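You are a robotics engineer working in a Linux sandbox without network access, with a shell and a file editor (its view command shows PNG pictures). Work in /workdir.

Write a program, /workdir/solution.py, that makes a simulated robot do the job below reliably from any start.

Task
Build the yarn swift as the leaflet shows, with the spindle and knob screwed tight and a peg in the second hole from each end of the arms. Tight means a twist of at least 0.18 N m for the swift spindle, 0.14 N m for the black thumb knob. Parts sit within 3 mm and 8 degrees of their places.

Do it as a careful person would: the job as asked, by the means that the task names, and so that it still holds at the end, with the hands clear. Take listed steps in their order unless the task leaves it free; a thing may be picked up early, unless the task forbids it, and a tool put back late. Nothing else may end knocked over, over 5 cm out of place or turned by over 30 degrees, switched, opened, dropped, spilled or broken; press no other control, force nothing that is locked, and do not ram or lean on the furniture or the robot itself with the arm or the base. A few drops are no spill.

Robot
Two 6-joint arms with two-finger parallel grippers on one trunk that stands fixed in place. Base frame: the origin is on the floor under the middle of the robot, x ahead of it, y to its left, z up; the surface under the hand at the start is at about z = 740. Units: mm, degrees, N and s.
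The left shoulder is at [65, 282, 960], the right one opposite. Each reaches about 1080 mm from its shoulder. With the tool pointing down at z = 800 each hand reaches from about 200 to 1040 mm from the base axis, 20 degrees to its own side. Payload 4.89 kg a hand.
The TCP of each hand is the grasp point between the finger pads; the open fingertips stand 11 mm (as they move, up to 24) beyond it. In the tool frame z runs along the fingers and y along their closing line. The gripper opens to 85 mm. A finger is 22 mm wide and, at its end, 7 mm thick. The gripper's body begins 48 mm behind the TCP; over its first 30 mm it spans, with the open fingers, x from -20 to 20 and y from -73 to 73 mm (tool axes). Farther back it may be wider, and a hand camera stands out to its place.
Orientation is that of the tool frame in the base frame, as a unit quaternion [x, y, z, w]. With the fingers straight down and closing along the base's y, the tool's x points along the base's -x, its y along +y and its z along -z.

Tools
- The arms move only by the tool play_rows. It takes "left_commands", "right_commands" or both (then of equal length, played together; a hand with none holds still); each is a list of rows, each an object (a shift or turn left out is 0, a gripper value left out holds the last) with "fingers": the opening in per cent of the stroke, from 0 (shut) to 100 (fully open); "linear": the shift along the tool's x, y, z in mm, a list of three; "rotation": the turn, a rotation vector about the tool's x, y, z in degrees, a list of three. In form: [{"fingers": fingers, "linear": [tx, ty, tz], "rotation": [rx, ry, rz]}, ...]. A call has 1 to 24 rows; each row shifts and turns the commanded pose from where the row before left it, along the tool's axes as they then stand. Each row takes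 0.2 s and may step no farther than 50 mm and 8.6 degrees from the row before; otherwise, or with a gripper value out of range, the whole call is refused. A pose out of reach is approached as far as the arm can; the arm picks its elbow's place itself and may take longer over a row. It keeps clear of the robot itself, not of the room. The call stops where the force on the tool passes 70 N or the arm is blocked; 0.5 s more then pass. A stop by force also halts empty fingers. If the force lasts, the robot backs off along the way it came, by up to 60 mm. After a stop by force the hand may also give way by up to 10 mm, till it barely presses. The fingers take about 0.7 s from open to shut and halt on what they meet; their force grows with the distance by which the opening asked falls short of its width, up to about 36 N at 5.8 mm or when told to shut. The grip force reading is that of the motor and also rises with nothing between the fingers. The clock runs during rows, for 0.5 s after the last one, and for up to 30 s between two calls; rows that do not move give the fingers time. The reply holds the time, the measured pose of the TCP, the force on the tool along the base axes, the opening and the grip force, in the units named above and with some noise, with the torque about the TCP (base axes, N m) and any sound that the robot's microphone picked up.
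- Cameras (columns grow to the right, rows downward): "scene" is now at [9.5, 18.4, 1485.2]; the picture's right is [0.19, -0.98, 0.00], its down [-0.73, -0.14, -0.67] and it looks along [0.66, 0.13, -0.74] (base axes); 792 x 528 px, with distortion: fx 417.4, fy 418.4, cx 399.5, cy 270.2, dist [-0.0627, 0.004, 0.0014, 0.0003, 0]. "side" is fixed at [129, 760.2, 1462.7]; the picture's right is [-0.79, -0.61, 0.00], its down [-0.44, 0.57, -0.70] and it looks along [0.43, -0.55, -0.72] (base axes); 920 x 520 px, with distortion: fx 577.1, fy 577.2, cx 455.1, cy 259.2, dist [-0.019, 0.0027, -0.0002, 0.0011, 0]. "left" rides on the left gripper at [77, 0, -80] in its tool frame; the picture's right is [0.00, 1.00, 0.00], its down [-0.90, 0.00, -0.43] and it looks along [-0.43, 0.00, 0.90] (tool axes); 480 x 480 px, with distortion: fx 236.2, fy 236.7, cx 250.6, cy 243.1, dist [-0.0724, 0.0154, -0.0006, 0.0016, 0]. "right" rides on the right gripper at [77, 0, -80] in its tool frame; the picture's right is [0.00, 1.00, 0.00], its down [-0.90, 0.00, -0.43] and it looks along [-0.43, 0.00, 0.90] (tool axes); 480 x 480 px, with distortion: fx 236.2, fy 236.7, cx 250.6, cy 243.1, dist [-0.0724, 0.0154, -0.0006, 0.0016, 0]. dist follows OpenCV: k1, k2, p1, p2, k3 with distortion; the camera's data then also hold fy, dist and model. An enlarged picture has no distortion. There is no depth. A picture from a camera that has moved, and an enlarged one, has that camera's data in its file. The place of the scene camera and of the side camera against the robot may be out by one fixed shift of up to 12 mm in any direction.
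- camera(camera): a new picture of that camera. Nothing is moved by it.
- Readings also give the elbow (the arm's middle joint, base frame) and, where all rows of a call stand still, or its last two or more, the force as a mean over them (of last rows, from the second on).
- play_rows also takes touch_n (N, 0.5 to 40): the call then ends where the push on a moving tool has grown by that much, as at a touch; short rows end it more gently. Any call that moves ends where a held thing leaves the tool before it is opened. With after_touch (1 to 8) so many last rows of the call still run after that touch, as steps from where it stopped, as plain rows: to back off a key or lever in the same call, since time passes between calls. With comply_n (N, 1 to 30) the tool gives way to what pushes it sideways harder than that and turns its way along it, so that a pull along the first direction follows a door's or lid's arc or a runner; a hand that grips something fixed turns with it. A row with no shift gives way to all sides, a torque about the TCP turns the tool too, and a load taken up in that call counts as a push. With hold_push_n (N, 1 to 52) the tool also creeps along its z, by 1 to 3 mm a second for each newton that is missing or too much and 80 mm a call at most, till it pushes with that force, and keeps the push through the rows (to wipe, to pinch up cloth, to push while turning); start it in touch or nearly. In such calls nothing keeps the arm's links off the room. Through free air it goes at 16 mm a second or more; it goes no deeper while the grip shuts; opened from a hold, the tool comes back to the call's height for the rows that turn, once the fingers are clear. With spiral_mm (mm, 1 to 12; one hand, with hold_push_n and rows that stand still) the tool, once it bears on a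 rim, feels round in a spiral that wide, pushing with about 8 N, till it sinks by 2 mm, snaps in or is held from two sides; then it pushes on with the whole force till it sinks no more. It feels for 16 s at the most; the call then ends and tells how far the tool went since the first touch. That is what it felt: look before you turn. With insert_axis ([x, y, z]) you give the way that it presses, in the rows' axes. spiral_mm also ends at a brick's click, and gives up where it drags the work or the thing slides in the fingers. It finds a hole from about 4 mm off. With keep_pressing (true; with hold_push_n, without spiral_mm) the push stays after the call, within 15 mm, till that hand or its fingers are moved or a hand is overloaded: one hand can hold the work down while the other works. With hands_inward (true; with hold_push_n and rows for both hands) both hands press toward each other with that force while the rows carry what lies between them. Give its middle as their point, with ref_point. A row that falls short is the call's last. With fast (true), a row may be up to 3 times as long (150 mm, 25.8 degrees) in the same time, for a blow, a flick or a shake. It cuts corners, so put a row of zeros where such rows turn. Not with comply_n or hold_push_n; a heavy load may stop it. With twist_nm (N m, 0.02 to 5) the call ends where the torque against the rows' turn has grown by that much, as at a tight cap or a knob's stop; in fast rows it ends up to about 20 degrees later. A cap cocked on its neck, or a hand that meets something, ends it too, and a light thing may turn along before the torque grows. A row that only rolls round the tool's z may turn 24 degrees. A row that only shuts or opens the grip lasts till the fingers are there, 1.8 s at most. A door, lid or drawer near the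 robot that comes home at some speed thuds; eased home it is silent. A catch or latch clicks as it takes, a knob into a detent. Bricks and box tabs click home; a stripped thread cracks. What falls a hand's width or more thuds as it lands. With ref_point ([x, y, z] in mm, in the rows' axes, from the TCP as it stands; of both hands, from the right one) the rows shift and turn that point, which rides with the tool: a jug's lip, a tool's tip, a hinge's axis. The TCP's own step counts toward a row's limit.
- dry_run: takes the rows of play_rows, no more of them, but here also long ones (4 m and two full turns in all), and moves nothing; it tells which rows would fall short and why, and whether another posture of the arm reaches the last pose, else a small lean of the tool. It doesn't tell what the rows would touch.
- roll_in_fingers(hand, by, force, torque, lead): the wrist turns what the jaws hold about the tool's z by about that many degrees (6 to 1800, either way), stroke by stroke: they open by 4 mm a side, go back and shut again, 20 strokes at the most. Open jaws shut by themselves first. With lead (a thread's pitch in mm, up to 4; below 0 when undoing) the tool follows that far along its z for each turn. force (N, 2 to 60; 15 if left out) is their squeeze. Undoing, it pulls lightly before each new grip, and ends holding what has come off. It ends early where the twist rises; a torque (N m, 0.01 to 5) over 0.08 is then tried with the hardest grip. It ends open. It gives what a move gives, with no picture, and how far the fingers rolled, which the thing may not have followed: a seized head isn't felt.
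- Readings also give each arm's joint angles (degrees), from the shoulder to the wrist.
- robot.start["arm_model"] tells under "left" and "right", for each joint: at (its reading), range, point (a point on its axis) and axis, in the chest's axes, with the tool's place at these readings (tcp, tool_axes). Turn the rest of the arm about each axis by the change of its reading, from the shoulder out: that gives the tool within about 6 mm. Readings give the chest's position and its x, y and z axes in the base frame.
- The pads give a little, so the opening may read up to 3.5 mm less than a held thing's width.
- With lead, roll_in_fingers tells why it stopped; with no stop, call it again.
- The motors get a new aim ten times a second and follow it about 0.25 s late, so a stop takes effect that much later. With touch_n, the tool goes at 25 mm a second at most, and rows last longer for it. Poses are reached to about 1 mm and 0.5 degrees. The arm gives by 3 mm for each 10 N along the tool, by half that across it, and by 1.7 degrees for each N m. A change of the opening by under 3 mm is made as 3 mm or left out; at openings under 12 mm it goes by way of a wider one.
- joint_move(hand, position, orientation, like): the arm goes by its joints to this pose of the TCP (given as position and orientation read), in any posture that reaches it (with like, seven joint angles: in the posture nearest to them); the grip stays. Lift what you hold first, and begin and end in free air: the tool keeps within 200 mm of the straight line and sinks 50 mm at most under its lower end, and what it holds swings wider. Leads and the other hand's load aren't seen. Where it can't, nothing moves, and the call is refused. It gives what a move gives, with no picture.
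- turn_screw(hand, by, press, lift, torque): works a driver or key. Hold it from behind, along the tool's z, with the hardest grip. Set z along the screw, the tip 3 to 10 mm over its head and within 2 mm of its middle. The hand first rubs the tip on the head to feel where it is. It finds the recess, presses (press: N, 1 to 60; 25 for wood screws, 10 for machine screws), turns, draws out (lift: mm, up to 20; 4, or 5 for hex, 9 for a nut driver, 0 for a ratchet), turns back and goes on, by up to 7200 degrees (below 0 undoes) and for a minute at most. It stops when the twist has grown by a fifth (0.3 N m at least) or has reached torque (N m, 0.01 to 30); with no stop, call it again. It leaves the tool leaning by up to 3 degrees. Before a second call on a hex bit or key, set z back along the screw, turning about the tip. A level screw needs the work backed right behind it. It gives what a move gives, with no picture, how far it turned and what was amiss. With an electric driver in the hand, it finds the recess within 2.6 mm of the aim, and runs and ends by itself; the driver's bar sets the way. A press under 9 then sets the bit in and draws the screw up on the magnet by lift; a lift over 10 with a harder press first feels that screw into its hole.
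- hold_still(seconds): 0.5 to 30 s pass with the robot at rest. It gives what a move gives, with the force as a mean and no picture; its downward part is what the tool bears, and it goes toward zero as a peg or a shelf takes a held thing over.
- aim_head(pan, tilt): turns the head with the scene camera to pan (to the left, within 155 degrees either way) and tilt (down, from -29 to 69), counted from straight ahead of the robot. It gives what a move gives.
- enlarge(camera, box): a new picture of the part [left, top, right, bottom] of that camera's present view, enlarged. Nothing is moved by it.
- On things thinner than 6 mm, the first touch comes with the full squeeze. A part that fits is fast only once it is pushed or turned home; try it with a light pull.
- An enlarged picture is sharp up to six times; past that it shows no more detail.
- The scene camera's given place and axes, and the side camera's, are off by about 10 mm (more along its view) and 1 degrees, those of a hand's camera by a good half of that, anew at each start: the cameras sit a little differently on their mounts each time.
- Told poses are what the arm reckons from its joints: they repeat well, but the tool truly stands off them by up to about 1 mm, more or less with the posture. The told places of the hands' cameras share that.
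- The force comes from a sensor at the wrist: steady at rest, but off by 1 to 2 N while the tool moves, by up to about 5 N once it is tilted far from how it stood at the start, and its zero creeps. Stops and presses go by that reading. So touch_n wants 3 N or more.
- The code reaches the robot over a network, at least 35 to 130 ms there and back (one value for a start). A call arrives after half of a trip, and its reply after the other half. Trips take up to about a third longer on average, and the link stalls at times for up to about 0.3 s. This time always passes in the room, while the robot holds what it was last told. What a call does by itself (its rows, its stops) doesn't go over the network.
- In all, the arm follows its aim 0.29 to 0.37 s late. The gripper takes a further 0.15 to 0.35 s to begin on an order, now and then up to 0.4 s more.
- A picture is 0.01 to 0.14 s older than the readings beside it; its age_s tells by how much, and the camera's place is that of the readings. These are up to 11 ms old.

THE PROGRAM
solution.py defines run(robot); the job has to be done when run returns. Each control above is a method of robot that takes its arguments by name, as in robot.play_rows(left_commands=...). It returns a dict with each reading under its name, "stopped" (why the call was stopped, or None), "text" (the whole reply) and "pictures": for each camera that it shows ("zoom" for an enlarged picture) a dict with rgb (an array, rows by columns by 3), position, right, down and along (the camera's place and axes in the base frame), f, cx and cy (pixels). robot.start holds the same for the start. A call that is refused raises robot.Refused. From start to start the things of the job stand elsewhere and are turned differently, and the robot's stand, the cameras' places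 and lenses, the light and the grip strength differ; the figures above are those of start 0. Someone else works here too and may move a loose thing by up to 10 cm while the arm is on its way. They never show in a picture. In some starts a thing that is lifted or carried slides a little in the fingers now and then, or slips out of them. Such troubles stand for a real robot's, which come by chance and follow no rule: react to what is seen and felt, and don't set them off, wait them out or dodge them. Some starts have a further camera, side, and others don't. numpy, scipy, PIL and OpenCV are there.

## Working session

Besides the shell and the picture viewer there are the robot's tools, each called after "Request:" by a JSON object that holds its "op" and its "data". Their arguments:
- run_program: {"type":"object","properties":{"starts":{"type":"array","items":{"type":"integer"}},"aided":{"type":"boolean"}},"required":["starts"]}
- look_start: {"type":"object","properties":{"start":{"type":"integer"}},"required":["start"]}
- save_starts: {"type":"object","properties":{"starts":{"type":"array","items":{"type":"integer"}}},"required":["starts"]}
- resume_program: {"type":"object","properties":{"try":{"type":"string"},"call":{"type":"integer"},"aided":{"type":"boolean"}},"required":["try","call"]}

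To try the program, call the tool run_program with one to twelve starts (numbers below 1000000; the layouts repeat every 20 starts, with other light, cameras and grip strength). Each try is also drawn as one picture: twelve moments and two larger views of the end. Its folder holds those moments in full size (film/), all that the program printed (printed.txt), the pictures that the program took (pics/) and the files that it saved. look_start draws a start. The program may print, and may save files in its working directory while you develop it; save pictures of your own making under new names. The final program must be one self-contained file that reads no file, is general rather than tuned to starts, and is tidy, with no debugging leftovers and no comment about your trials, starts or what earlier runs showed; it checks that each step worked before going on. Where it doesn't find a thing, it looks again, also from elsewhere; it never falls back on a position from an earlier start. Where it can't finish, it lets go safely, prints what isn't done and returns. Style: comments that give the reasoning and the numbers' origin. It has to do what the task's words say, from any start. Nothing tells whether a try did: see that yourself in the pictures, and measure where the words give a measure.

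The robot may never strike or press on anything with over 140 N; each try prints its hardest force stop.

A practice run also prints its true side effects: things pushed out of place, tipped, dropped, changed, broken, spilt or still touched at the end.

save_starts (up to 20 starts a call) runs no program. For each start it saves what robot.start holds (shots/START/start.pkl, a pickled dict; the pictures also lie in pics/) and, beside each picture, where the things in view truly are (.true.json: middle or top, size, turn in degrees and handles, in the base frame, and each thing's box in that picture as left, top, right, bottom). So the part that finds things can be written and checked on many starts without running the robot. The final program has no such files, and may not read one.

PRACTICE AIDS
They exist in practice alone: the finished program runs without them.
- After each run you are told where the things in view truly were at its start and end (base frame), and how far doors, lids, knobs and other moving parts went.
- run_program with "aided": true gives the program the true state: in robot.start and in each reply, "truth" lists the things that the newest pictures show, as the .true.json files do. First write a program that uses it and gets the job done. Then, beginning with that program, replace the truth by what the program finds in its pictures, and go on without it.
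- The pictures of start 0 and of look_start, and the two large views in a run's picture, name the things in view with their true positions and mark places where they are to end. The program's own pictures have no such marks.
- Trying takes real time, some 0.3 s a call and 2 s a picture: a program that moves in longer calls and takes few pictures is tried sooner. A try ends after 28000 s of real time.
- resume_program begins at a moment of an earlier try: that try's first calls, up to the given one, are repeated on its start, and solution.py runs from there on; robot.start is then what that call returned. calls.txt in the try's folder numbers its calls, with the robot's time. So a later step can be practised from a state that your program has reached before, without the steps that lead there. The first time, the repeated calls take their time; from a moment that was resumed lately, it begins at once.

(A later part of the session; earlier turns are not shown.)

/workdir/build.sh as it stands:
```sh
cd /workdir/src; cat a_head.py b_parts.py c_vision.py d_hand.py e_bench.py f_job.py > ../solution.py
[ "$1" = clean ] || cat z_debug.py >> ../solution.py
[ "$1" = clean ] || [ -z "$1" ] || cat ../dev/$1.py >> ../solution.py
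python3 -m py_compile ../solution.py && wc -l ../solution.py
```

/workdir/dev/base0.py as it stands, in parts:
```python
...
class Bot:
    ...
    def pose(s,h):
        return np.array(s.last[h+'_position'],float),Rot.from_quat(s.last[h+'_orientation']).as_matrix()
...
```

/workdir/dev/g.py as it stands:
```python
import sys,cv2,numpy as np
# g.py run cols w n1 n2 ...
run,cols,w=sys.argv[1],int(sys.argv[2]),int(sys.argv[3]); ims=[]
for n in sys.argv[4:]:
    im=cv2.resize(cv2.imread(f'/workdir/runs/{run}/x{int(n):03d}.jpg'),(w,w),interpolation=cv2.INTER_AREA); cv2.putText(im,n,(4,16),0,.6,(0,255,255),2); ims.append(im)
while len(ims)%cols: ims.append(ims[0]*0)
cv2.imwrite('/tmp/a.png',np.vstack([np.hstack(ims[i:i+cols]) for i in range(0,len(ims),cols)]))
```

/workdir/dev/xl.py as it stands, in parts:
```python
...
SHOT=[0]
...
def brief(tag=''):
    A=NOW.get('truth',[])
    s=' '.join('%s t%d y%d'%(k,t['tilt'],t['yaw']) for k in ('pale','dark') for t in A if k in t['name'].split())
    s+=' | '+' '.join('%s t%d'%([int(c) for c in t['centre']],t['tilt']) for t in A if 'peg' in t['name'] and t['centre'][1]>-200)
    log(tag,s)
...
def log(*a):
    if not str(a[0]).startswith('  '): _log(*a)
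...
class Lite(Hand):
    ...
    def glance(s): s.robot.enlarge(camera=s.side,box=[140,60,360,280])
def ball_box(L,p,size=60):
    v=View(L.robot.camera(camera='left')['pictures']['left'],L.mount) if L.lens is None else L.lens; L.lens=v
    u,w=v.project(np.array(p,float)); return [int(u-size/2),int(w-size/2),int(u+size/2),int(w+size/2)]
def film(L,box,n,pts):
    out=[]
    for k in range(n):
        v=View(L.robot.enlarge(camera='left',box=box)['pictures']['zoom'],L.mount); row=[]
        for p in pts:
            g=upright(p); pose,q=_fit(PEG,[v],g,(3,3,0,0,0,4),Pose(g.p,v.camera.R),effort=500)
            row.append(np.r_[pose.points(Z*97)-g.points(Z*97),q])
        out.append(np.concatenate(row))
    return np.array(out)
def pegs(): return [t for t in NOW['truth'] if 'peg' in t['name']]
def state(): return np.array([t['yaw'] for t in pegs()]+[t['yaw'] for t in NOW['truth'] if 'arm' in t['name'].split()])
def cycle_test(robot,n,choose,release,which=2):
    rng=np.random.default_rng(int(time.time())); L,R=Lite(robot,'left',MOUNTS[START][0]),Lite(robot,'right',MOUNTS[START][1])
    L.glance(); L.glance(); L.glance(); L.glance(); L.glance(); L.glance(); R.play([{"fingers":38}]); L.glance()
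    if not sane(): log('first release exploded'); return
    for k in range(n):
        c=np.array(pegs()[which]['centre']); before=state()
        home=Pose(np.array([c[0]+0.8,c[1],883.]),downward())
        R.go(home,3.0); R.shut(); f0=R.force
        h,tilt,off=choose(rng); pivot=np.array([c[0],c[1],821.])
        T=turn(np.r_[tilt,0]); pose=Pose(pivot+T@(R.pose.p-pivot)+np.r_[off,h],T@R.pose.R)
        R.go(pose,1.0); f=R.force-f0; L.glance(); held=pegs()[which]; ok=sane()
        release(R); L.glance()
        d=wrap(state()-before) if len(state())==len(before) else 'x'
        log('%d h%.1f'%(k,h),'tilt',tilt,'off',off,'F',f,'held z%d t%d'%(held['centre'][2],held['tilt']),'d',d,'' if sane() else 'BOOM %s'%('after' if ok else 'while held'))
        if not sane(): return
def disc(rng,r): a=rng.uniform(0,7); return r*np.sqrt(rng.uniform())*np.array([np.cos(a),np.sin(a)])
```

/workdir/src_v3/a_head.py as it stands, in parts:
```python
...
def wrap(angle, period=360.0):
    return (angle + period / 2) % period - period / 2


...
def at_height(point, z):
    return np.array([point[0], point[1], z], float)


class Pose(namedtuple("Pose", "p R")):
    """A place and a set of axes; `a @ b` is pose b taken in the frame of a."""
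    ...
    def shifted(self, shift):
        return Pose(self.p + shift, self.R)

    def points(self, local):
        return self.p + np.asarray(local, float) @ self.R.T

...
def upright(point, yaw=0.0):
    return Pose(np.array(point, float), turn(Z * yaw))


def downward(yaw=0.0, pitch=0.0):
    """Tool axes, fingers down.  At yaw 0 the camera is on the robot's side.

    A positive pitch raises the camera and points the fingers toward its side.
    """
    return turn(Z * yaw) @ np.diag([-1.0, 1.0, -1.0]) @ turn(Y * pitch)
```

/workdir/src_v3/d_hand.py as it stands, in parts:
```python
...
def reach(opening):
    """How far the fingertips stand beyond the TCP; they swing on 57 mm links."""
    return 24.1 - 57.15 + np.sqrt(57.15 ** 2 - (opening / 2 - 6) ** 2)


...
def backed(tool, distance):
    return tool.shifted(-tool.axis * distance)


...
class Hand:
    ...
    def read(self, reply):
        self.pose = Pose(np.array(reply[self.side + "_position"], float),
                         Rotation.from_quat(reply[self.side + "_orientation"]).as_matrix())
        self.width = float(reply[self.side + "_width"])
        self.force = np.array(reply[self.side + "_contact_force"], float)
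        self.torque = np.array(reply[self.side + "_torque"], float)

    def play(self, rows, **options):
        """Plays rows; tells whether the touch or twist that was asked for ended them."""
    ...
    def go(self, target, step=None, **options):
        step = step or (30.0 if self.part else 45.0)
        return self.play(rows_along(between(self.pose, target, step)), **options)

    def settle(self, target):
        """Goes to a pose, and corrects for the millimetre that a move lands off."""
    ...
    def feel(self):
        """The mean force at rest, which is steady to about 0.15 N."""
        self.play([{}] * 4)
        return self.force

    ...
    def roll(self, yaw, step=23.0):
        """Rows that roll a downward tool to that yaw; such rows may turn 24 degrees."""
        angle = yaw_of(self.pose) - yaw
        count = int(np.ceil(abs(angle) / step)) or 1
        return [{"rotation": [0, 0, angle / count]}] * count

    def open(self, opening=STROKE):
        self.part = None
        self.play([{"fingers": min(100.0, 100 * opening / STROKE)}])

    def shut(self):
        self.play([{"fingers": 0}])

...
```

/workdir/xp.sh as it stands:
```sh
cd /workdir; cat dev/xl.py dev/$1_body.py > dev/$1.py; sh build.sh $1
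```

Request:
{"op": "resume_program", "data": {"try": "023_start4", "call": 887, "aided": true}}

```text
start 4: the program ran to its end; ended at 1426 s after 206 calls; force stops 0; side effects: swift peg1 on the floor; swift peg2 is still touched; picture: runs/028_start4/film.png
truly, at the start (base frame, mm): notched swift foot middle [577.0, 71.0, 752.0], turned -180.0 degrees; swift cross foot middle [508.0, 221.0, 758.0], turned -15.0 degrees; wooden spacer middle [471.0, -400.0, 757.0], turned 170.0 degrees; nylon bearing ring middle [390.0, -301.0, 750.0], turned 23.0 degrees; brass washer middle [517.0, -267.0, 750.0], turned 63.0 degrees; pale swift arm middle [549.0, 375.0, 755.0], turned -15.0 degrees; dark swift arm middle [529.0, 298.0, 755.0], turned -15.0 degrees; yarn peg middle [651.0, -277.0, 800.0], turned -99.0 degrees; yarn peg middle [639.0, -351.0, 800.0], turned -99.0 degrees; yarn peg middle [626.0, -425.0, 800.0], turned -99.0 degrees; yarn peg middle [547.0, -412.0, 800.0], turned -99.0 degrees; swift spindle middle [572.0, -264.0, 801.0], turned -99.0 degrees; black thumb knob middle [389.0, -401.0, 756.0], turned -137.0 degrees; parts board middle [525.0, -332.0, 754.0], turned -99.0 degrees; leaflet middle [865.0, 72.0, 873.0], turned -83.0 degrees; parts board middle [529.0, 298.0, 743.0], turned -105.0 degrees
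truly, at the end (base frame, mm): notched swift foot middle [572.0, -6.0, 752.0], turned -147.0 degrees; swift cross foot middle [572.0, -6.0, 752.0], turned -56.0 degrees; wooden spacer middle [573.0, -6.0, 791.0], turned 160.0 degrees; nylon bearing ring middle [571.0, -6.0, 806.0], turned 17.0 degrees; brass washer middle [572.0, -6.0, 834.0], turned 52.0 degrees; pale swift arm middle [572.0, -6.0, 820.0], turned 28.0 degrees; dark swift arm middle [571.0, -6.0, 820.0], turned -62.0 degrees; yarn peg middle [735.0, 4.0, 789.0], turned -141.0 degrees; yarn peg middle [306.0, 134.0, 741.0], turned 49.0 degrees; yarn peg middle [456.0, -69.0, 866.0], turned -147.0 degrees; yarn peg middle [629.0, -115.0, 868.0], turned -120.0 degrees; swift spindle middle [572.0, -6.0, 796.0], turned -125.0 degrees; black thumb knob middle [572.0, -6.0, 849.0], turned -114.0 degrees; parts board middle [525.0, -332.0, 754.0], turned -99.0 degrees; parts board middle [529.0, 298.0, 743.0], turned -105.0 degrees; leaflet middle [865.0, 72.0, 873.0], turned -83.0 degrees
```

```bash
cd /workdir; cut -c1-200 $(ls -d runs/*_start4 | tail -1)/log.txt
```

```text
1266.0 c14 0 h1.5 tilt [-1.6 -1. ] off [0.3 0.6] F [-0.9 -1.   0. ] held z867 t2 d [-1. -1. -1.  0.  0.  0.] 
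1271.1 c20 1 h1.5 tilt [1.  0.6] off [-0.4  0.3] F [-0.2 -0.4  0.1] held z867 t1 d [ 0.  0. -2.  0.  0.  0.] 
1275.9 c26 2 h1.5 tilt [0.3 1.3] off [-0.4 -0. ] F [-0.3 -0.4  0.1] held z867 t1 d [0. 0. 0. 0. 0. 0.] 
1280.8 c32 3 h1.5 tilt [ 0.7 -0.7] off [-0.3  0.5] F [-0.2  0.  -0.3] held z867 t1 d [0. 0. 0. 0. 0. 0.] 
1285.5 c38 4 h1.5 tilt [-1.6 -1. ] off [ 0.5 -0.6] F [-0.6 -0.6 -0.2] held z868 t2 d [0. 0. 0. 0. 0. 0.] 
1290.4 c44 5 h1.5 tilt [ 0.  -0.5] off [-0.5 -0. ] F [ 0.2 -0.6 -0.6] held z867 t1 d [0. 0. 0. 0. 0. 0.] 
1295.7 c50 6 h1.5 tilt [-0.3 -1.9] off [-0.4 -0.3] F [ 0.4  0.8 -0.3] held z867 t2 d [ 0.  0. -1.  0.  0.  0.] 
1300.6 c56 7 h1.5 tilt [-1.3 -0.1] off [-0.7 -0. ] F [ 2.4  1.5 -0.1] held z867 t1 d [0. 0. 0. 0. 0. 0.] 
1305.9 c62 8 h1.5 tilt [0.2 1.7] off [-0.  -0.6] F [1.1 1.  0.4] held z867 t2 d [0. 0. 0. 0. 0. 0.] 
1310.8 c68 9 h1.5 tilt [ 0.7 -1.8] off [-0.6  0.4] F [ 0.   0.4 -0.3] held z867 t2 d [0. 0. 0. 0. 0. 0.] 
1315.9 c74 10 h1.5 tilt [-0.3  1.3] off [0.2 0.5] F [-1.3  0.1  0.4] held z867 t1 d [0. 0. 0. 0. 0. 0.] 
1320.8 c80 11 h1.5 tilt [-1.5 -0.4] off [0.1 0.3] F [-0.8 -0.6 -0.3] held z867 t2 d [0. 0. 0. 0. 0. 0.] 
1326.1 c86 12 h1.5 tilt [-1.1 -1.1] off [0.7 0.1] F [-0.2 -0.5  0. ] held z867 t2 d [0. 0. 1. 0. 0. 0.] 
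1331.0 c92 13 h1.5 tilt [0.4 0.9] off [-0.1 -0. ] F [ 0.  -0.2  0.2] held z867 t1 d [ 0.  0. -1.  0.  0.  0.] 
1335.7 c98 14 h1.5 tilt [-0.7  0.2] off [-0.2 -0.7] F [ 0.1 -0.2 -0.1] held z867 t1 d [0. 0. 0. 0. 0. 0.] 
1340.8 c104 15 h1.5 tilt [ 1.4 -0. ] off [-0.1 -0.2] F [ 0.3  0.4 -0.1] held z867 t1 d [0. 1. 0. 0. 0. 0.] 
1345.6 c110 16 h1.5 tilt [ 0.5 -0.1] off [ 0.1 -0.1] F [ 0.1  0.5 -0.3] held z867 t1 d [ 0. -1.  0.  0.  0.  0.] 
1350.8 c116 17 h1.5 tilt [0.5 1.9] off [-0.3  0.1] F [ 0.4 -0.3 -0.2] held z867 t2 d [1. 1. 0. 0. 0. 0.] 
1356.1 c122 18 h1.5 tilt [0.2 1.3] off [0.6 0.1] F [-0.8  0.6 -0.4] held z867 t1 d [0. 0. 0. 1. 1. 0.] 
1361.1 c128 19 h1.5 tilt [-1.3  1.5] off [-0.7 -0.1] F [0.6 0.3 0.8] held z867 t2 d [ 0.  0.  0. -1. -1.  0.] 
1366.0 c134 20 h1.5 tilt [-0.4 -0.5] off [0.4 0. ] F [ 0.4 -0.1 -0.2] held z867 t0 d [0. 0. 0. 0. 0. 0.] 
1370.9 c140 21 h1.5 tilt [-1.3 -0.9] off [0.4 0. ] F [-0.9 -0.7 -0.5] held z867 t2 d [0. 0. 0. 1. 1. 0.] 
1376.4 c146 22 h1.5 tilt [-1.3 -0.3] off [0.6 0.1] F [-1.   0.7 -0.1] held z867 t1 d [0. 0. 0. 0. 0. 1.] 
1381.1 c152 23 h1.5 tilt [0.5 0.4] off [0.5 0.6] F [ 0.  -0.5  0.3] held z867 t1 d [0. 0. 0. 0. 0. 0.] 
1386.2 c158 24 h1.5 tilt [1.1 0.4] off [0.6 0. ] F [-0.1  0.2 -0.8] held z867 t1 d [0. 0. 0. 0. 0. 0.] 
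1391.1 c164 25 h1.5 tilt [-0.4  0.6] off [0.4 0.4] F [ 0.1  0.  -0.1] held z867 t1 d [0. 0. 0. 0. 0. 0.] 
1396.1 c170 26 h1.5 tilt [ 1.  -1.7] off [-0.  -0.7] F [ 0.3 -0.4 -0.7] held z868 t2 d [0. 1. 0. 0. 0. 0.] 
1400.8 c176 27 h1.5 tilt [ 0.8 -0.4] off [-0.1  0.6] F [0.2 0.1 0.4] held z867 t1 d [ 0. -1.  0.  0.  0.  0.] 
1405.9 c182 28 h1.5 tilt [-1.2  0.2] off [-0.2 -0.4] F [ 0.   0.1 -0.4] held z867 t2 d [0. 0. 0. 0. 0. 0.] 
1410.8 c188 29 h1.5 tilt [-0.8  0.5] off [0.  0.2] F [ 0.  -0.2 -0.3] held z868 t1 d [1. 1. 0. 0. 0. 0.] 
1415.7 c194 30 h1.5 tilt [0.8 0.2] off [-0.5 -0.4] F [0.6 0.6 0.1] held z868 t1 d [0. 0. 0. 0. 0. 0.] 
1421.0 c200 31 h1.5 tilt [ 1.5 -0.5] off [-0.6  0.1] F [ 1.1  0.7 -0.8] held z867 t2 d [-1. -1.  0.  0.  0.  0.] 
1426.1 c206 32 h1.5 tilt [-1.8  0.6] off [-0.6  0.3] F [ 0.5  1.  -1. ] held z867 t2 d [-42. 153. -41. -18.  -5.  -4.] BOOM after
1426.1 c206 real 343.19702434539795 cpu 1.085025455
```

```bash
cd /workdir; cat >> dev/xl.py <<'E'
def ring(rng,r): a=rng.uniform(0,7); return r*np.array([np.cos(a),np.sin(a)])
E
cat > dev/p9_body.py <<'E'
def _run(robot):
    cycle_test(robot,40,lambda g:(1.5,ring(g,3.0),disc(g,0.5)),lambda R:R.play([{"fingers":38}]))
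E
sh xp.sh p9
```

```text
1872 ../solution.py
```

Request:
{"op": "resume_program", "data": {"try": "023_start4", "call": 887, "aided": true}}

```text
start 4: the program ran to its end; ended at 1304 s after 56 calls; force stops 0; side effects: swift peg2 on the floor; picture: runs/029_start4/film.png
truly, at the start (base frame, mm): notched swift foot middle [577.0, 71.0, 752.0], turned -180.0 degrees; swift cross foot middle [508.0, 221.0, 758.0], turned -15.0 degrees; wooden spacer middle [471.0, -400.0, 757.0], turned 170.0 degrees; nylon bearing ring middle [390.0, -301.0, 750.0], turned 23.0 degrees; brass washer middle [517.0, -267.0, 750.0], turned 63.0 degrees; pale swift arm middle [549.0, 375.0, 755.0], turned -15.0 degrees; dark swift arm middle [529.0, 298.0, 755.0], turned -15.0 degrees; yarn peg middle [651.0, -277.0, 800.0], turned -99.0 degrees; yarn peg middle [639.0, -351.0, 800.0], turned -99.0 degrees; yarn peg middle [626.0, -425.0, 800.0], turned -99.0 degrees; yarn peg middle [547.0, -412.0, 800.0], turned -99.0 degrees; swift spindle middle [572.0, -264.0, 801.0], turned -99.0 degrees; black thumb knob middle [389.0, -401.0, 756.0], turned -137.0 degrees; parts board middle [525.0, -332.0, 754.0], turned -99.0 degrees; leaflet middle [865.0, 72.0, 873.0], turned -83.0 degrees; parts board middle [529.0, 298.0, 743.0], turned -105.0 degrees
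truly, at the end (base frame, mm): notched swift foot middle [574.0, -9.0, 752.0], turned -147.0 degrees; swift cross foot middle [574.0, -9.0, 752.0], turned -56.0 degrees; wooden spacer middle [574.0, -9.0, 791.0], turned 163.0 degrees; nylon bearing ring middle [574.0, -10.0, 807.0], turned 22.0 degrees; brass washer middle [573.0, -9.0, 835.0], turned 61.0 degrees; pale swift arm middle [574.0, -9.0, 821.0], turned 29.0 degrees; dark swift arm middle [573.0, -9.0, 821.0], turned -61.0 degrees; yarn peg middle [683.0, 49.0, 868.0], turned -141.0 degrees; yarn peg middle [513.0, 106.0, 862.0], turned -115.0 degrees; yarn peg middle [462.0, -70.0, 867.0], turned -76.0 degrees; yarn peg middle [637.0, -124.0, 877.0], turned 158.0 degrees; swift spindle middle [574.0, -9.0, 796.0], turned -125.0 degrees; black thumb knob middle [574.0, -9.0, 849.0], turned -114.0 degrees; parts board middle [525.0, -332.0, 754.0], turned -99.0 degrees; parts board middle [529.0, 298.0, 743.0], turned -105.0 degrees; leaflet middle [865.0, 72.0, 873.0], turned -83.0 degrees
```

```bash
cd /workdir; cut -c8-200 $(ls -d runs/*_start4 | tail -1)/log.txt | tail -14
```

```text
c14 0 h1.5 tilt [ 1.9 -2.3] off [-0.3 -0.2] F [ 0.3  0.4 -0.8] held z868 t3 d [ 0.  0. -1.  0.  0.  0.] 
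c20 1 h1.5 tilt [-2.7 -1.4] off [0.1 0.1] F [-0.2 -0.8  0.1] held z867 t4 d [ 0.  0. -2.  0.  1.  0.] 
c26 2 h1.5 tilt [3.  0.2] off [0.1 0.2] F [ 0.4  0.5 -0.6] held z868 t3 d [-1. -1. -1.  0. -1.  0.] 
c32 3 h1.5 tilt [2.8 1.2] off [0.5 0.1] F [-0.8  1.  -0.5] held z867 t3 d [1. 1. 0. 0. 0. 0.] 
c38 4 h1.5 tilt [ 2.4 -1.9] off [0.2 0. ] F [-0.5 -0.3 -0.3] held z867 t3 d [0. 0. 0. 0. 0. 0.] 
c44 5 h1.5 tilt [-1.8  2.4] off [-0.4 -0.3] F [ 0.6 -0.5 -0.4] held z867 t3 d [0. 0. 1. 0. 0. 0.] 
c50 6 h1.5 tilt [-0.3  3. ] off [ 0.5 -0.2] F [-1.6 -1.  -0.4] held z868 t3 d [0. 0. 0. 1. 1. 1.] 
c56 7 h1.5 tilt [0.3 3. ] off [0.2 0.1] F [-0.1  0.3  0.1] held z868 t3 d [ -40.  -14.   29. -102.   -4.   -4.] BOOM after
c56 real 104.13177299499512 cpu 0.33069309399999997
```

```bash
cd /workdir; cat > dev/p9_body.py <<'E'
def _run(robot):
    cycle_test(robot,100,lambda g:(1.5,disc(g,0.3),disc(g,0.8)),lambda R:R.play([{"fingers":38}]))
E
sh xp.sh p9
```

```text
1872 ../solution.py
```

Request:
{"op": "resume_program", "data": {"try": "023_start4", "call": 887, "aided": true}}

```text
start 4: the program ran to its end; ended at 1569 s after 386 calls; force stops 0; side effects: swift peg2 is still touched; picture: runs/030_start4/film.png
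truly, at the start (base frame, mm): notched swift foot middle [577.0, 71.0, 752.0], turned -180.0 degrees; swift cross foot middle [508.0, 221.0, 758.0], turned -15.0 degrees; wooden spacer middle [471.0, -400.0, 757.0], turned 170.0 degrees; nylon bearing ring middle [390.0, -301.0, 750.0], turned 23.0 degrees; brass washer middle [517.0, -267.0, 750.0], turned 63.0 degrees; pale swift arm middle [549.0, 375.0, 755.0], turned -15.0 degrees; dark swift arm middle [529.0, 298.0, 755.0], turned -15.0 degrees; yarn peg middle [651.0, -277.0, 800.0], turned -99.0 degrees; yarn peg middle [639.0, -351.0, 800.0], turned -99.0 degrees; yarn peg middle [626.0, -425.0, 800.0], turned -99.0 degrees; yarn peg middle [547.0, -412.0, 800.0], turned -99.0 degrees; swift spindle middle [572.0, -264.0, 801.0], turned -99.0 degrees; black thumb knob middle [389.0, -401.0, 756.0], turned -137.0 degrees; parts board middle [525.0, -332.0, 754.0], turned -99.0 degrees; leaflet middle [865.0, 72.0, 873.0], turned -83.0 degrees; parts board middle [529.0, 298.0, 743.0], turned -105.0 degrees
truly, at the end (base frame, mm): notched swift foot middle [576.0, -14.0, 752.0], turned -148.0 degrees; swift cross foot middle [576.0, -14.0, 752.0], turned -57.0 degrees; wooden spacer middle [576.0, -14.0, 791.0], turned 162.0 degrees; nylon bearing ring middle [576.0, -14.0, 807.0], turned 18.0 degrees; brass washer middle [576.0, -14.0, 834.0], turned 61.0 degrees; pale swift arm middle [576.0, -14.0, 820.0], turned 29.0 degrees; dark swift arm middle [576.0, -14.0, 820.0], turned -60.0 degrees; yarn peg middle [776.0, 61.0, 784.0], turned -6.0 degrees; yarn peg middle [539.0, 99.0, 881.0], turned 10.0 degrees; yarn peg middle [466.0, -74.0, 864.0], turned 168.0 degrees; yarn peg middle [637.0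, -126.0, 867.0], turned -67.0 degrees; swift spindle middle [576.0, -14.0, 796.0], turned -126.0 degrees; black thumb knob middle [576.0, -14.0, 849.0], turned -114.0 degrees; parts board middle [525.0, -332.0, 754.0], turned -99.0 degrees; parts board middle [529.0, 298.0, 743.0], turned -105.0 degrees; leaflet middle [865.0, 72.0, 873.0], turned -83.0 degrees
```

```bash
cd /workdir; cut -c8-200 $(ls -d runs/*_start4 | tail -1)/log.txt | tail -5
```

```text
c368 59 h1.5 tilt [-0.1 -0.1] off [ 0.6 -0.3] F [0.  0.2 0.1] held z868 t1 d [0. 0. 0. 0. 0. 0.] 
c374 60 h1.5 tilt [-0.   0.2] off [-0.  -0.2] F [ 0.4 -0.1 -0.1] held z868 t0 d [0. 0. 0. 0. 0. 0.] 
c380 61 h1.5 tilt [-0.1  0.2] off [-0.1  0.7] F [-0.1 -0.2  0. ] held z867 t0 d [0. 0. 0. 0. 0. 0.] 
c386 62 h1.5 tilt [-0.2 -0.2] off [-0.4  0.5] F [-0.3 -0.4 -0.3] held z867 t1 d [ 100.  160. -101.   38.   -2.   -1.] BOOM after
c386 real 530.4403560161591 cpu 2.038502136
```

```bash
cd /workdir; python3 - <<'E'
t=open('/workdir/dev/xl.py').read()
t=t.replace("def cycle_test(robot,n,choose,release,which=2):","def cycle_test(robot,n,choose,release,which=2,prepare=None):")
t=t.replace("    for k in range(n):\n        c=np.array(pegs()","    if prepare: prepare(L,R)\n    for k in range(n):\n        c=np.array(pegs()")
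t+='''
def scene_glance(L): L.glance=lambda:L.robot.camera(camera='scene')
def hold_arm(L,name,r,pitch=0,press=0,flip=0):
    T=[t for t in NOW['truth'] if name in t['name'].split() and 'arm' in t['name']][0]; yaw=T['yaw']
    if np.sin(np.radians(yaw))<0: yaw=wrap(yaw+180)
    arm=upright(at_height(T['centre'],811),yaw)
    tool=backed(Pose(arm.points([r,0,4+11*abs(np.sin(np.radians(pitch)))]),downward(wrap(yaw+flip),pitch)),reach(34))
    L.open(50); L.go(Pose(at_height(tool.p,1000)+[0,120,0],tool.R)); L.go(Pose(at_height(tool.p,1000),tool.R)); L.go(tool.shifted(Z*30),20.); L.settle(tool.shifted(Z*25)); log('stop',L.go(tool,3.,touch_n=5),L.pose.p-tool.p)
    f=L.feel(); L.shut(); log('held',L.width,L.feel()-f)
    if press: L.go(L.pose.shifted(-Z*press),0.5); log('pressed',L.feel()-f)
    scene_glance(L); L.glance(); brief('holding')
'''
open('/workdir/dev/xl.py','w').write(t)
E
cat > dev/p9_body.py <<'E'
def _run(robot):
    cycle_test(robot,70,lambda g:(1.5,ring(g,3.0),disc(g,0.5)),lambda R:R.play([{"fingers":38}]),prepare=lambda L,R:hold_arm(L,'pale',56))
E
sh xp.sh p9
```

```text
1884 ../solution.py
```

Request:
{"op": "resume_program", "data": {"try": "023_start4", "call": 887, "aided": true}}

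```text
start 4: the program ran to its end; ended at 1292 s after 32 calls; force stops 0; side effects: swift arm low is still touched; picture: runs/031_start4/film.png
truly, at the start (base frame, mm): notched swift foot middle [577.0, 71.0, 752.0], turned -180.0 degrees; swift cross foot middle [508.0, 221.0, 758.0], turned -15.0 degrees; wooden spacer middle [471.0, -400.0, 757.0], turned 170.0 degrees; nylon bearing ring middle [390.0, -301.0, 750.0], turned 23.0 degrees; brass washer middle [517.0, -267.0, 750.0], turned 63.0 degrees; pale swift arm middle [549.0, 375.0, 755.0], turned -15.0 degrees; dark swift arm middle [529.0, 298.0, 755.0], turned -15.0 degrees; yarn peg middle [651.0, -277.0, 800.0], turned -99.0 degrees; yarn peg middle [639.0, -351.0, 800.0], turned -99.0 degrees; yarn peg middle [626.0, -425.0, 800.0], turned -99.0 degrees; yarn peg middle [547.0, -412.0, 800.0], turned -99.0 degrees; swift spindle middle [572.0, -264.0, 801.0], turned -99.0 degrees; black thumb knob middle [389.0, -401.0, 756.0], turned -137.0 degrees; parts board middle [525.0, -332.0, 754.0], turned -99.0 degrees; leaflet middle [865.0, 72.0, 873.0], turned -83.0 degrees; parts board middle [529.0, 298.0, 743.0], turned -105.0 degrees
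truly, at the end (base frame, mm): notched swift foot middle [574.0, -8.0, 752.0], turned -147.0 degrees; swift cross foot middle [574.0, -8.0, 752.0], turned -56.0 degrees; wooden spacer middle [574.0, -8.0, 791.0], turned 162.0 degrees; nylon bearing ring middle [574.0, -8.0, 807.0], turned 21.0 degrees; brass washer middle [574.0, -8.0, 834.0], turned 62.0 degrees; pale swift arm middle [575.0, -8.0, 820.0], turned 32.0 degrees; dark swift arm middle [574.0, -8.0, 821.0], turned -58.0 degrees; yarn peg middle [682.0, 59.0, 868.0], turned 24.0 degrees; yarn peg middle [709.0, -63.0, 749.0], turned -146.0 degrees; yarn peg middle [465.0, -78.0, 865.0], turned -19.0 degrees; yarn peg middle [703.0, -112.0, 757.0], turned 38.0 degrees; swift spindle middle [574.0, -8.0, 796.0], turned -125.0 degrees; black thumb knob middle [574.0, -8.0, 849.0], turned -114.0 degrees; leaflet middle [865.0, 72.0, 873.0], turned -83.0 degrees; parts board middle [525.0, -332.0, 754.0], turned -99.0 degrees; parts board middle [529.0, 298.0, 743.0], turned -105.0 degrees
```

```bash
cd /workdir; f=$(ls -d runs/*_start4 | tail -1)/log.txt; head -5 $f | cut -c1-200; cut -c8-200 $f | tail -5;  cut -c8-200 $f | grep -E "d \[.*([0-9][0-9]|[3-9])\."
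```

```text
1275.5 c16 stop False [0.2 0.6 0.6]
1280.6 c19 held 34.0 [0.  0.2 0.3]
1280.6 c20 holding pale t0 y32 dark t0 y-58 | [684, 61, 866] t0 [507, 101, 866] t0 [467, -76, 866] t0 [642, -116, 866] t0
1285.7 c26 0 h1.5 tilt [2.9 0.6] off [-0.2  0.1] F [ 0.3  0.2 -0.5] held z867 t3 d [ 0.  0. -1.  0.  0.  0.] 
1292.0 c32 1 h1.5 tilt [-3.   0.5] off [0.2 0.2] F [ 0.1  0.1 -0.4] held z868 t3 d [152. -45.  81. 157.   0.   0.] BOOM after
c19 held 34.0 [0.  0.2 0.3]
c20 holding pale t0 y32 dark t0 y-58 | [684, 61, 866] t0 [507, 101, 866] t0 [467, -76, 866] t0 [642, -116, 866] t0
c26 0 h1.5 tilt [2.9 0.6] off [-0.2  0.1] F [ 0.3  0.2 -0.5] held z867 t3 d [ 0.  0. -1.  0.  0.  0.] 
c32 1 h1.5 tilt [-3.   0.5] off [0.2 0.2] F [ 0.1  0.1 -0.4] held z868 t3 d [152. -45.  81. 157.   0.   0.] BOOM after
c32 real 69.8525276184082 cpu 0.21319778899999997
c32 1 h1.5 tilt [-3.   0.5] off [0.2 0.2] F [ 0.1  0.1 -0.4] held z868 t3 d [152. -45.  81. 157.   0.   0.] BOOM after
```

```bash
cd /workdir; cut -c1-260 runs/018_start11/log.txt | sed 's/notched.*pale/pale/; s/knob [^p]*//' | head -24; ls runs/018_start11 | head -3
```

```text
1088.7 c5 x001 mouth pale [674, 140, 820] t0 y-50 dark [674, 140, 820] t0 y40 peg [772, 222, 866] t0 y-71 peg [593, 239, 866] t0 y-110 peg [830, -212, 800] t0 y-97 peg [755, 42, 878] t1 y-97
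1088.7 c6 x002 mouth r pale [674, 140, 820] t0 y-50 dark [674, 140, 820] t0 y40 peg [772, 222, 866] t0 y-71 peg [593, 239, 866] t0 y-110 peg [830, -212, 800] t0 y-97 peg [755, 42, 878] t1 y-97
1088.7 c7 x003 all pale [674, 140, 820] t0 y-50 dark [674, 140, 820] t0 y40 peg [772, 222, 866] t0 y-71 peg [593, 239, 866] t0 y-110 peg [830, -212, 800] t0 y-97 peg [755, 42, 878] t1 y-97
1090.5 c9 x004 after pale [671, 141, 820] t0 y-53 dark [671, 141, 821] t2 y37 peg [766, 214, 875] t9 y-87 peg [669, 163, 891] t93 y-139 peg [830, -212, 800] t0 y-97 peg [727, 46, 888] t27 y-116
1090.5 c10 x005 after pale [670, 140, 820] t0 y-52 dark [670, 140, 820] t0 y39 peg [774, 222, 868] t6 y-88 peg [745, 141, 850] t128 y139 peg [830, -212, 800] t0 y-97 peg [689, 47, 835] t94 y-86
1090.5 c11 x006 after pale [670, 140, 820] t1 y-50 dark [670, 140, 820] t2 y40 peg [764, 225, 870] t6 y-76 peg [792, 136, 806] t119 y112 peg [830, -212, 800] t0 y-97 peg [677, 47, 829] t148 y-62
1090.5 c12 x007 after pale [670, 141, 820] t0 y-49 dark [670, 141, 821] t3 y41 peg [767, 229, 861] t6 y-53 peg [791, 143, 770] t117 y129 peg [830, -212, 800] t0 y-97 peg [685, 45, 784] t135 y-67
1090.5 c13 x008 after pale [670, 140, 820] t1 y-48 dark [671, 140, 820] t1 y42 peg [766, 227, 867] t2 y-47 peg [786, 146, 774] t94 y78 peg [830, -212, 800] t0 y-97 peg [681, 25, 774] t98 y47
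1090.5 c14 x009 after pale [670, 140, 820] t1 y-48 dark [670, 140, 820] t1 y42 peg [766, 226, 866] t0 y-54 peg [786, 143, 769] t101 y103 peg [830, -212, 800] t0 y-97 peg [673, 7, 772] t93 y63
1090.5 c15 x010 after pale [671, 140, 820] t1 y-47 dark [671, 140, 820] t1 y42 peg [771, 224, 864] t6 y-71 peg [779, 126, 751] t90 y95 peg [830, -212, 800] t0 y-97 peg [659, -16, 754] t89 y-132
1090.5 c16 x011 after pale [670, 140, 820] t0 y-48 dark [670, 140, 820] t1 y43 peg [763, 231, 868] t5 y-71 peg [781, 110, 750] t91 y-82 peg [830, -212, 800] t0 y-97 peg [650, -26, 755] t89 y50
1090.5 c17 x012 after pale [671, 140, 820] t1 y-46 dark [671, 140, 820] t1 y44 peg [767, 228, 865] t6 y-68 peg [782, 98, 748] t89 y-84 peg [830, -212, 800] t0 y-97 peg [644, -33, 755] t89 y50
1090.5 c18 x013 after pale [671, 139, 820] t1 y-46 dark [671, 139, 821] t3 y44 peg [765, 245, 888] t18 y-78 peg [783, 85, 749] t89 y93 peg [830, -212, 800] t0 y-97 peg [639, -40, 755] t89 y-126
1090.5 c19 x014 after pale [671, 139, 820] t0 y-46 dark [670, 139, 820] t1 y44 peg [771, 320, 877] t99 y128 peg [784, 71, 749] t89 y93 peg [830, -212, 800] t0 y-97 peg [635, -44, 755] t89 y-128
1090.5 c20 x015 after pale [671, 139, 820] t0 y-46 dark [670, 139, 820] t0 y44 peg [772, 364, 806] t143 y116 peg [784, 61, 749] t89 y-96 peg [830, -212, 800] t0 y-97 peg [634, -46, 755] t89 y-128
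1090.5 c21 x016 mouth pale [671, 139, 820] t0 y-46 dark [670, 139, 820] t0 y44 peg [762, 350, 780] t120 y130 peg [785, 51, 749] t89 y-89 peg [830, -212, 800] t0 y-97 peg [634, -46, 755] t89 y-128
1093.6 c23 x017 later pale [671, 139, 820] t0 y-46 dark [670, 139, 820] t0 y44 peg [750, 330, 751] t85 y158 peg [784, 6, 749] t89 y-95 peg [830, -212, 800] t0 y-97 peg [634, -46, 755] t89 y-128
1095.3 c25 x018 later pale [671, 139, 820] t0 y-46 dark [670, 139, 820] t0 y44 peg [750, 330, 751] t85 y158 peg [784, 6, 749] t89 y-95 peg [830, -212, 800] t0 y-97 peg [634, -46, 755] t89 y-128
1097.0 c27 x019 later pale [671, 139, 820] t0 y-46 dark [670, 139, 820] t0 y44 peg [750, 330, 751] t85 y158 peg [784, 6, 749] t89 y-95 peg [830, -212, 800] t0 y-97 peg [634, -46, 755] t89 y-128
1098.7 c29 x020 raised pale [671, 139, 820] t0 y-46 dark [670, 139, 820] t0 y44 peg [750, 330, 751] t85 y158 peg [784, 6, 749] t89 y-95 peg [830, -212, 800] t0 y-97 peg [634, -46, 755] t89 y-128
1100.3 c31 x021 raised pale [671, 139, 820] t0 y-46 dark [670, 139, 820] t0 y44 peg [750, 330, 751] t85 y158 peg [784, 6, 749] t89 y-95 peg [830, -212, 800] t0 y-97 peg [634, -46, 755] t89 y-128
1102.1 c33 x022 raised pale [671, 139, 820] t0 y-46 dark [670, 139, 820] t0 y44 peg [750, 330, 751] t85 y158 peg [784, 6, 749] t89 y-95 peg [830, -212, 800] t0 y-97 peg [634, -46, 755] t89 y-128
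1103.8 c34 real 29.26251745223999 cpu 0.345837038
calls.txt
film
film.png
```

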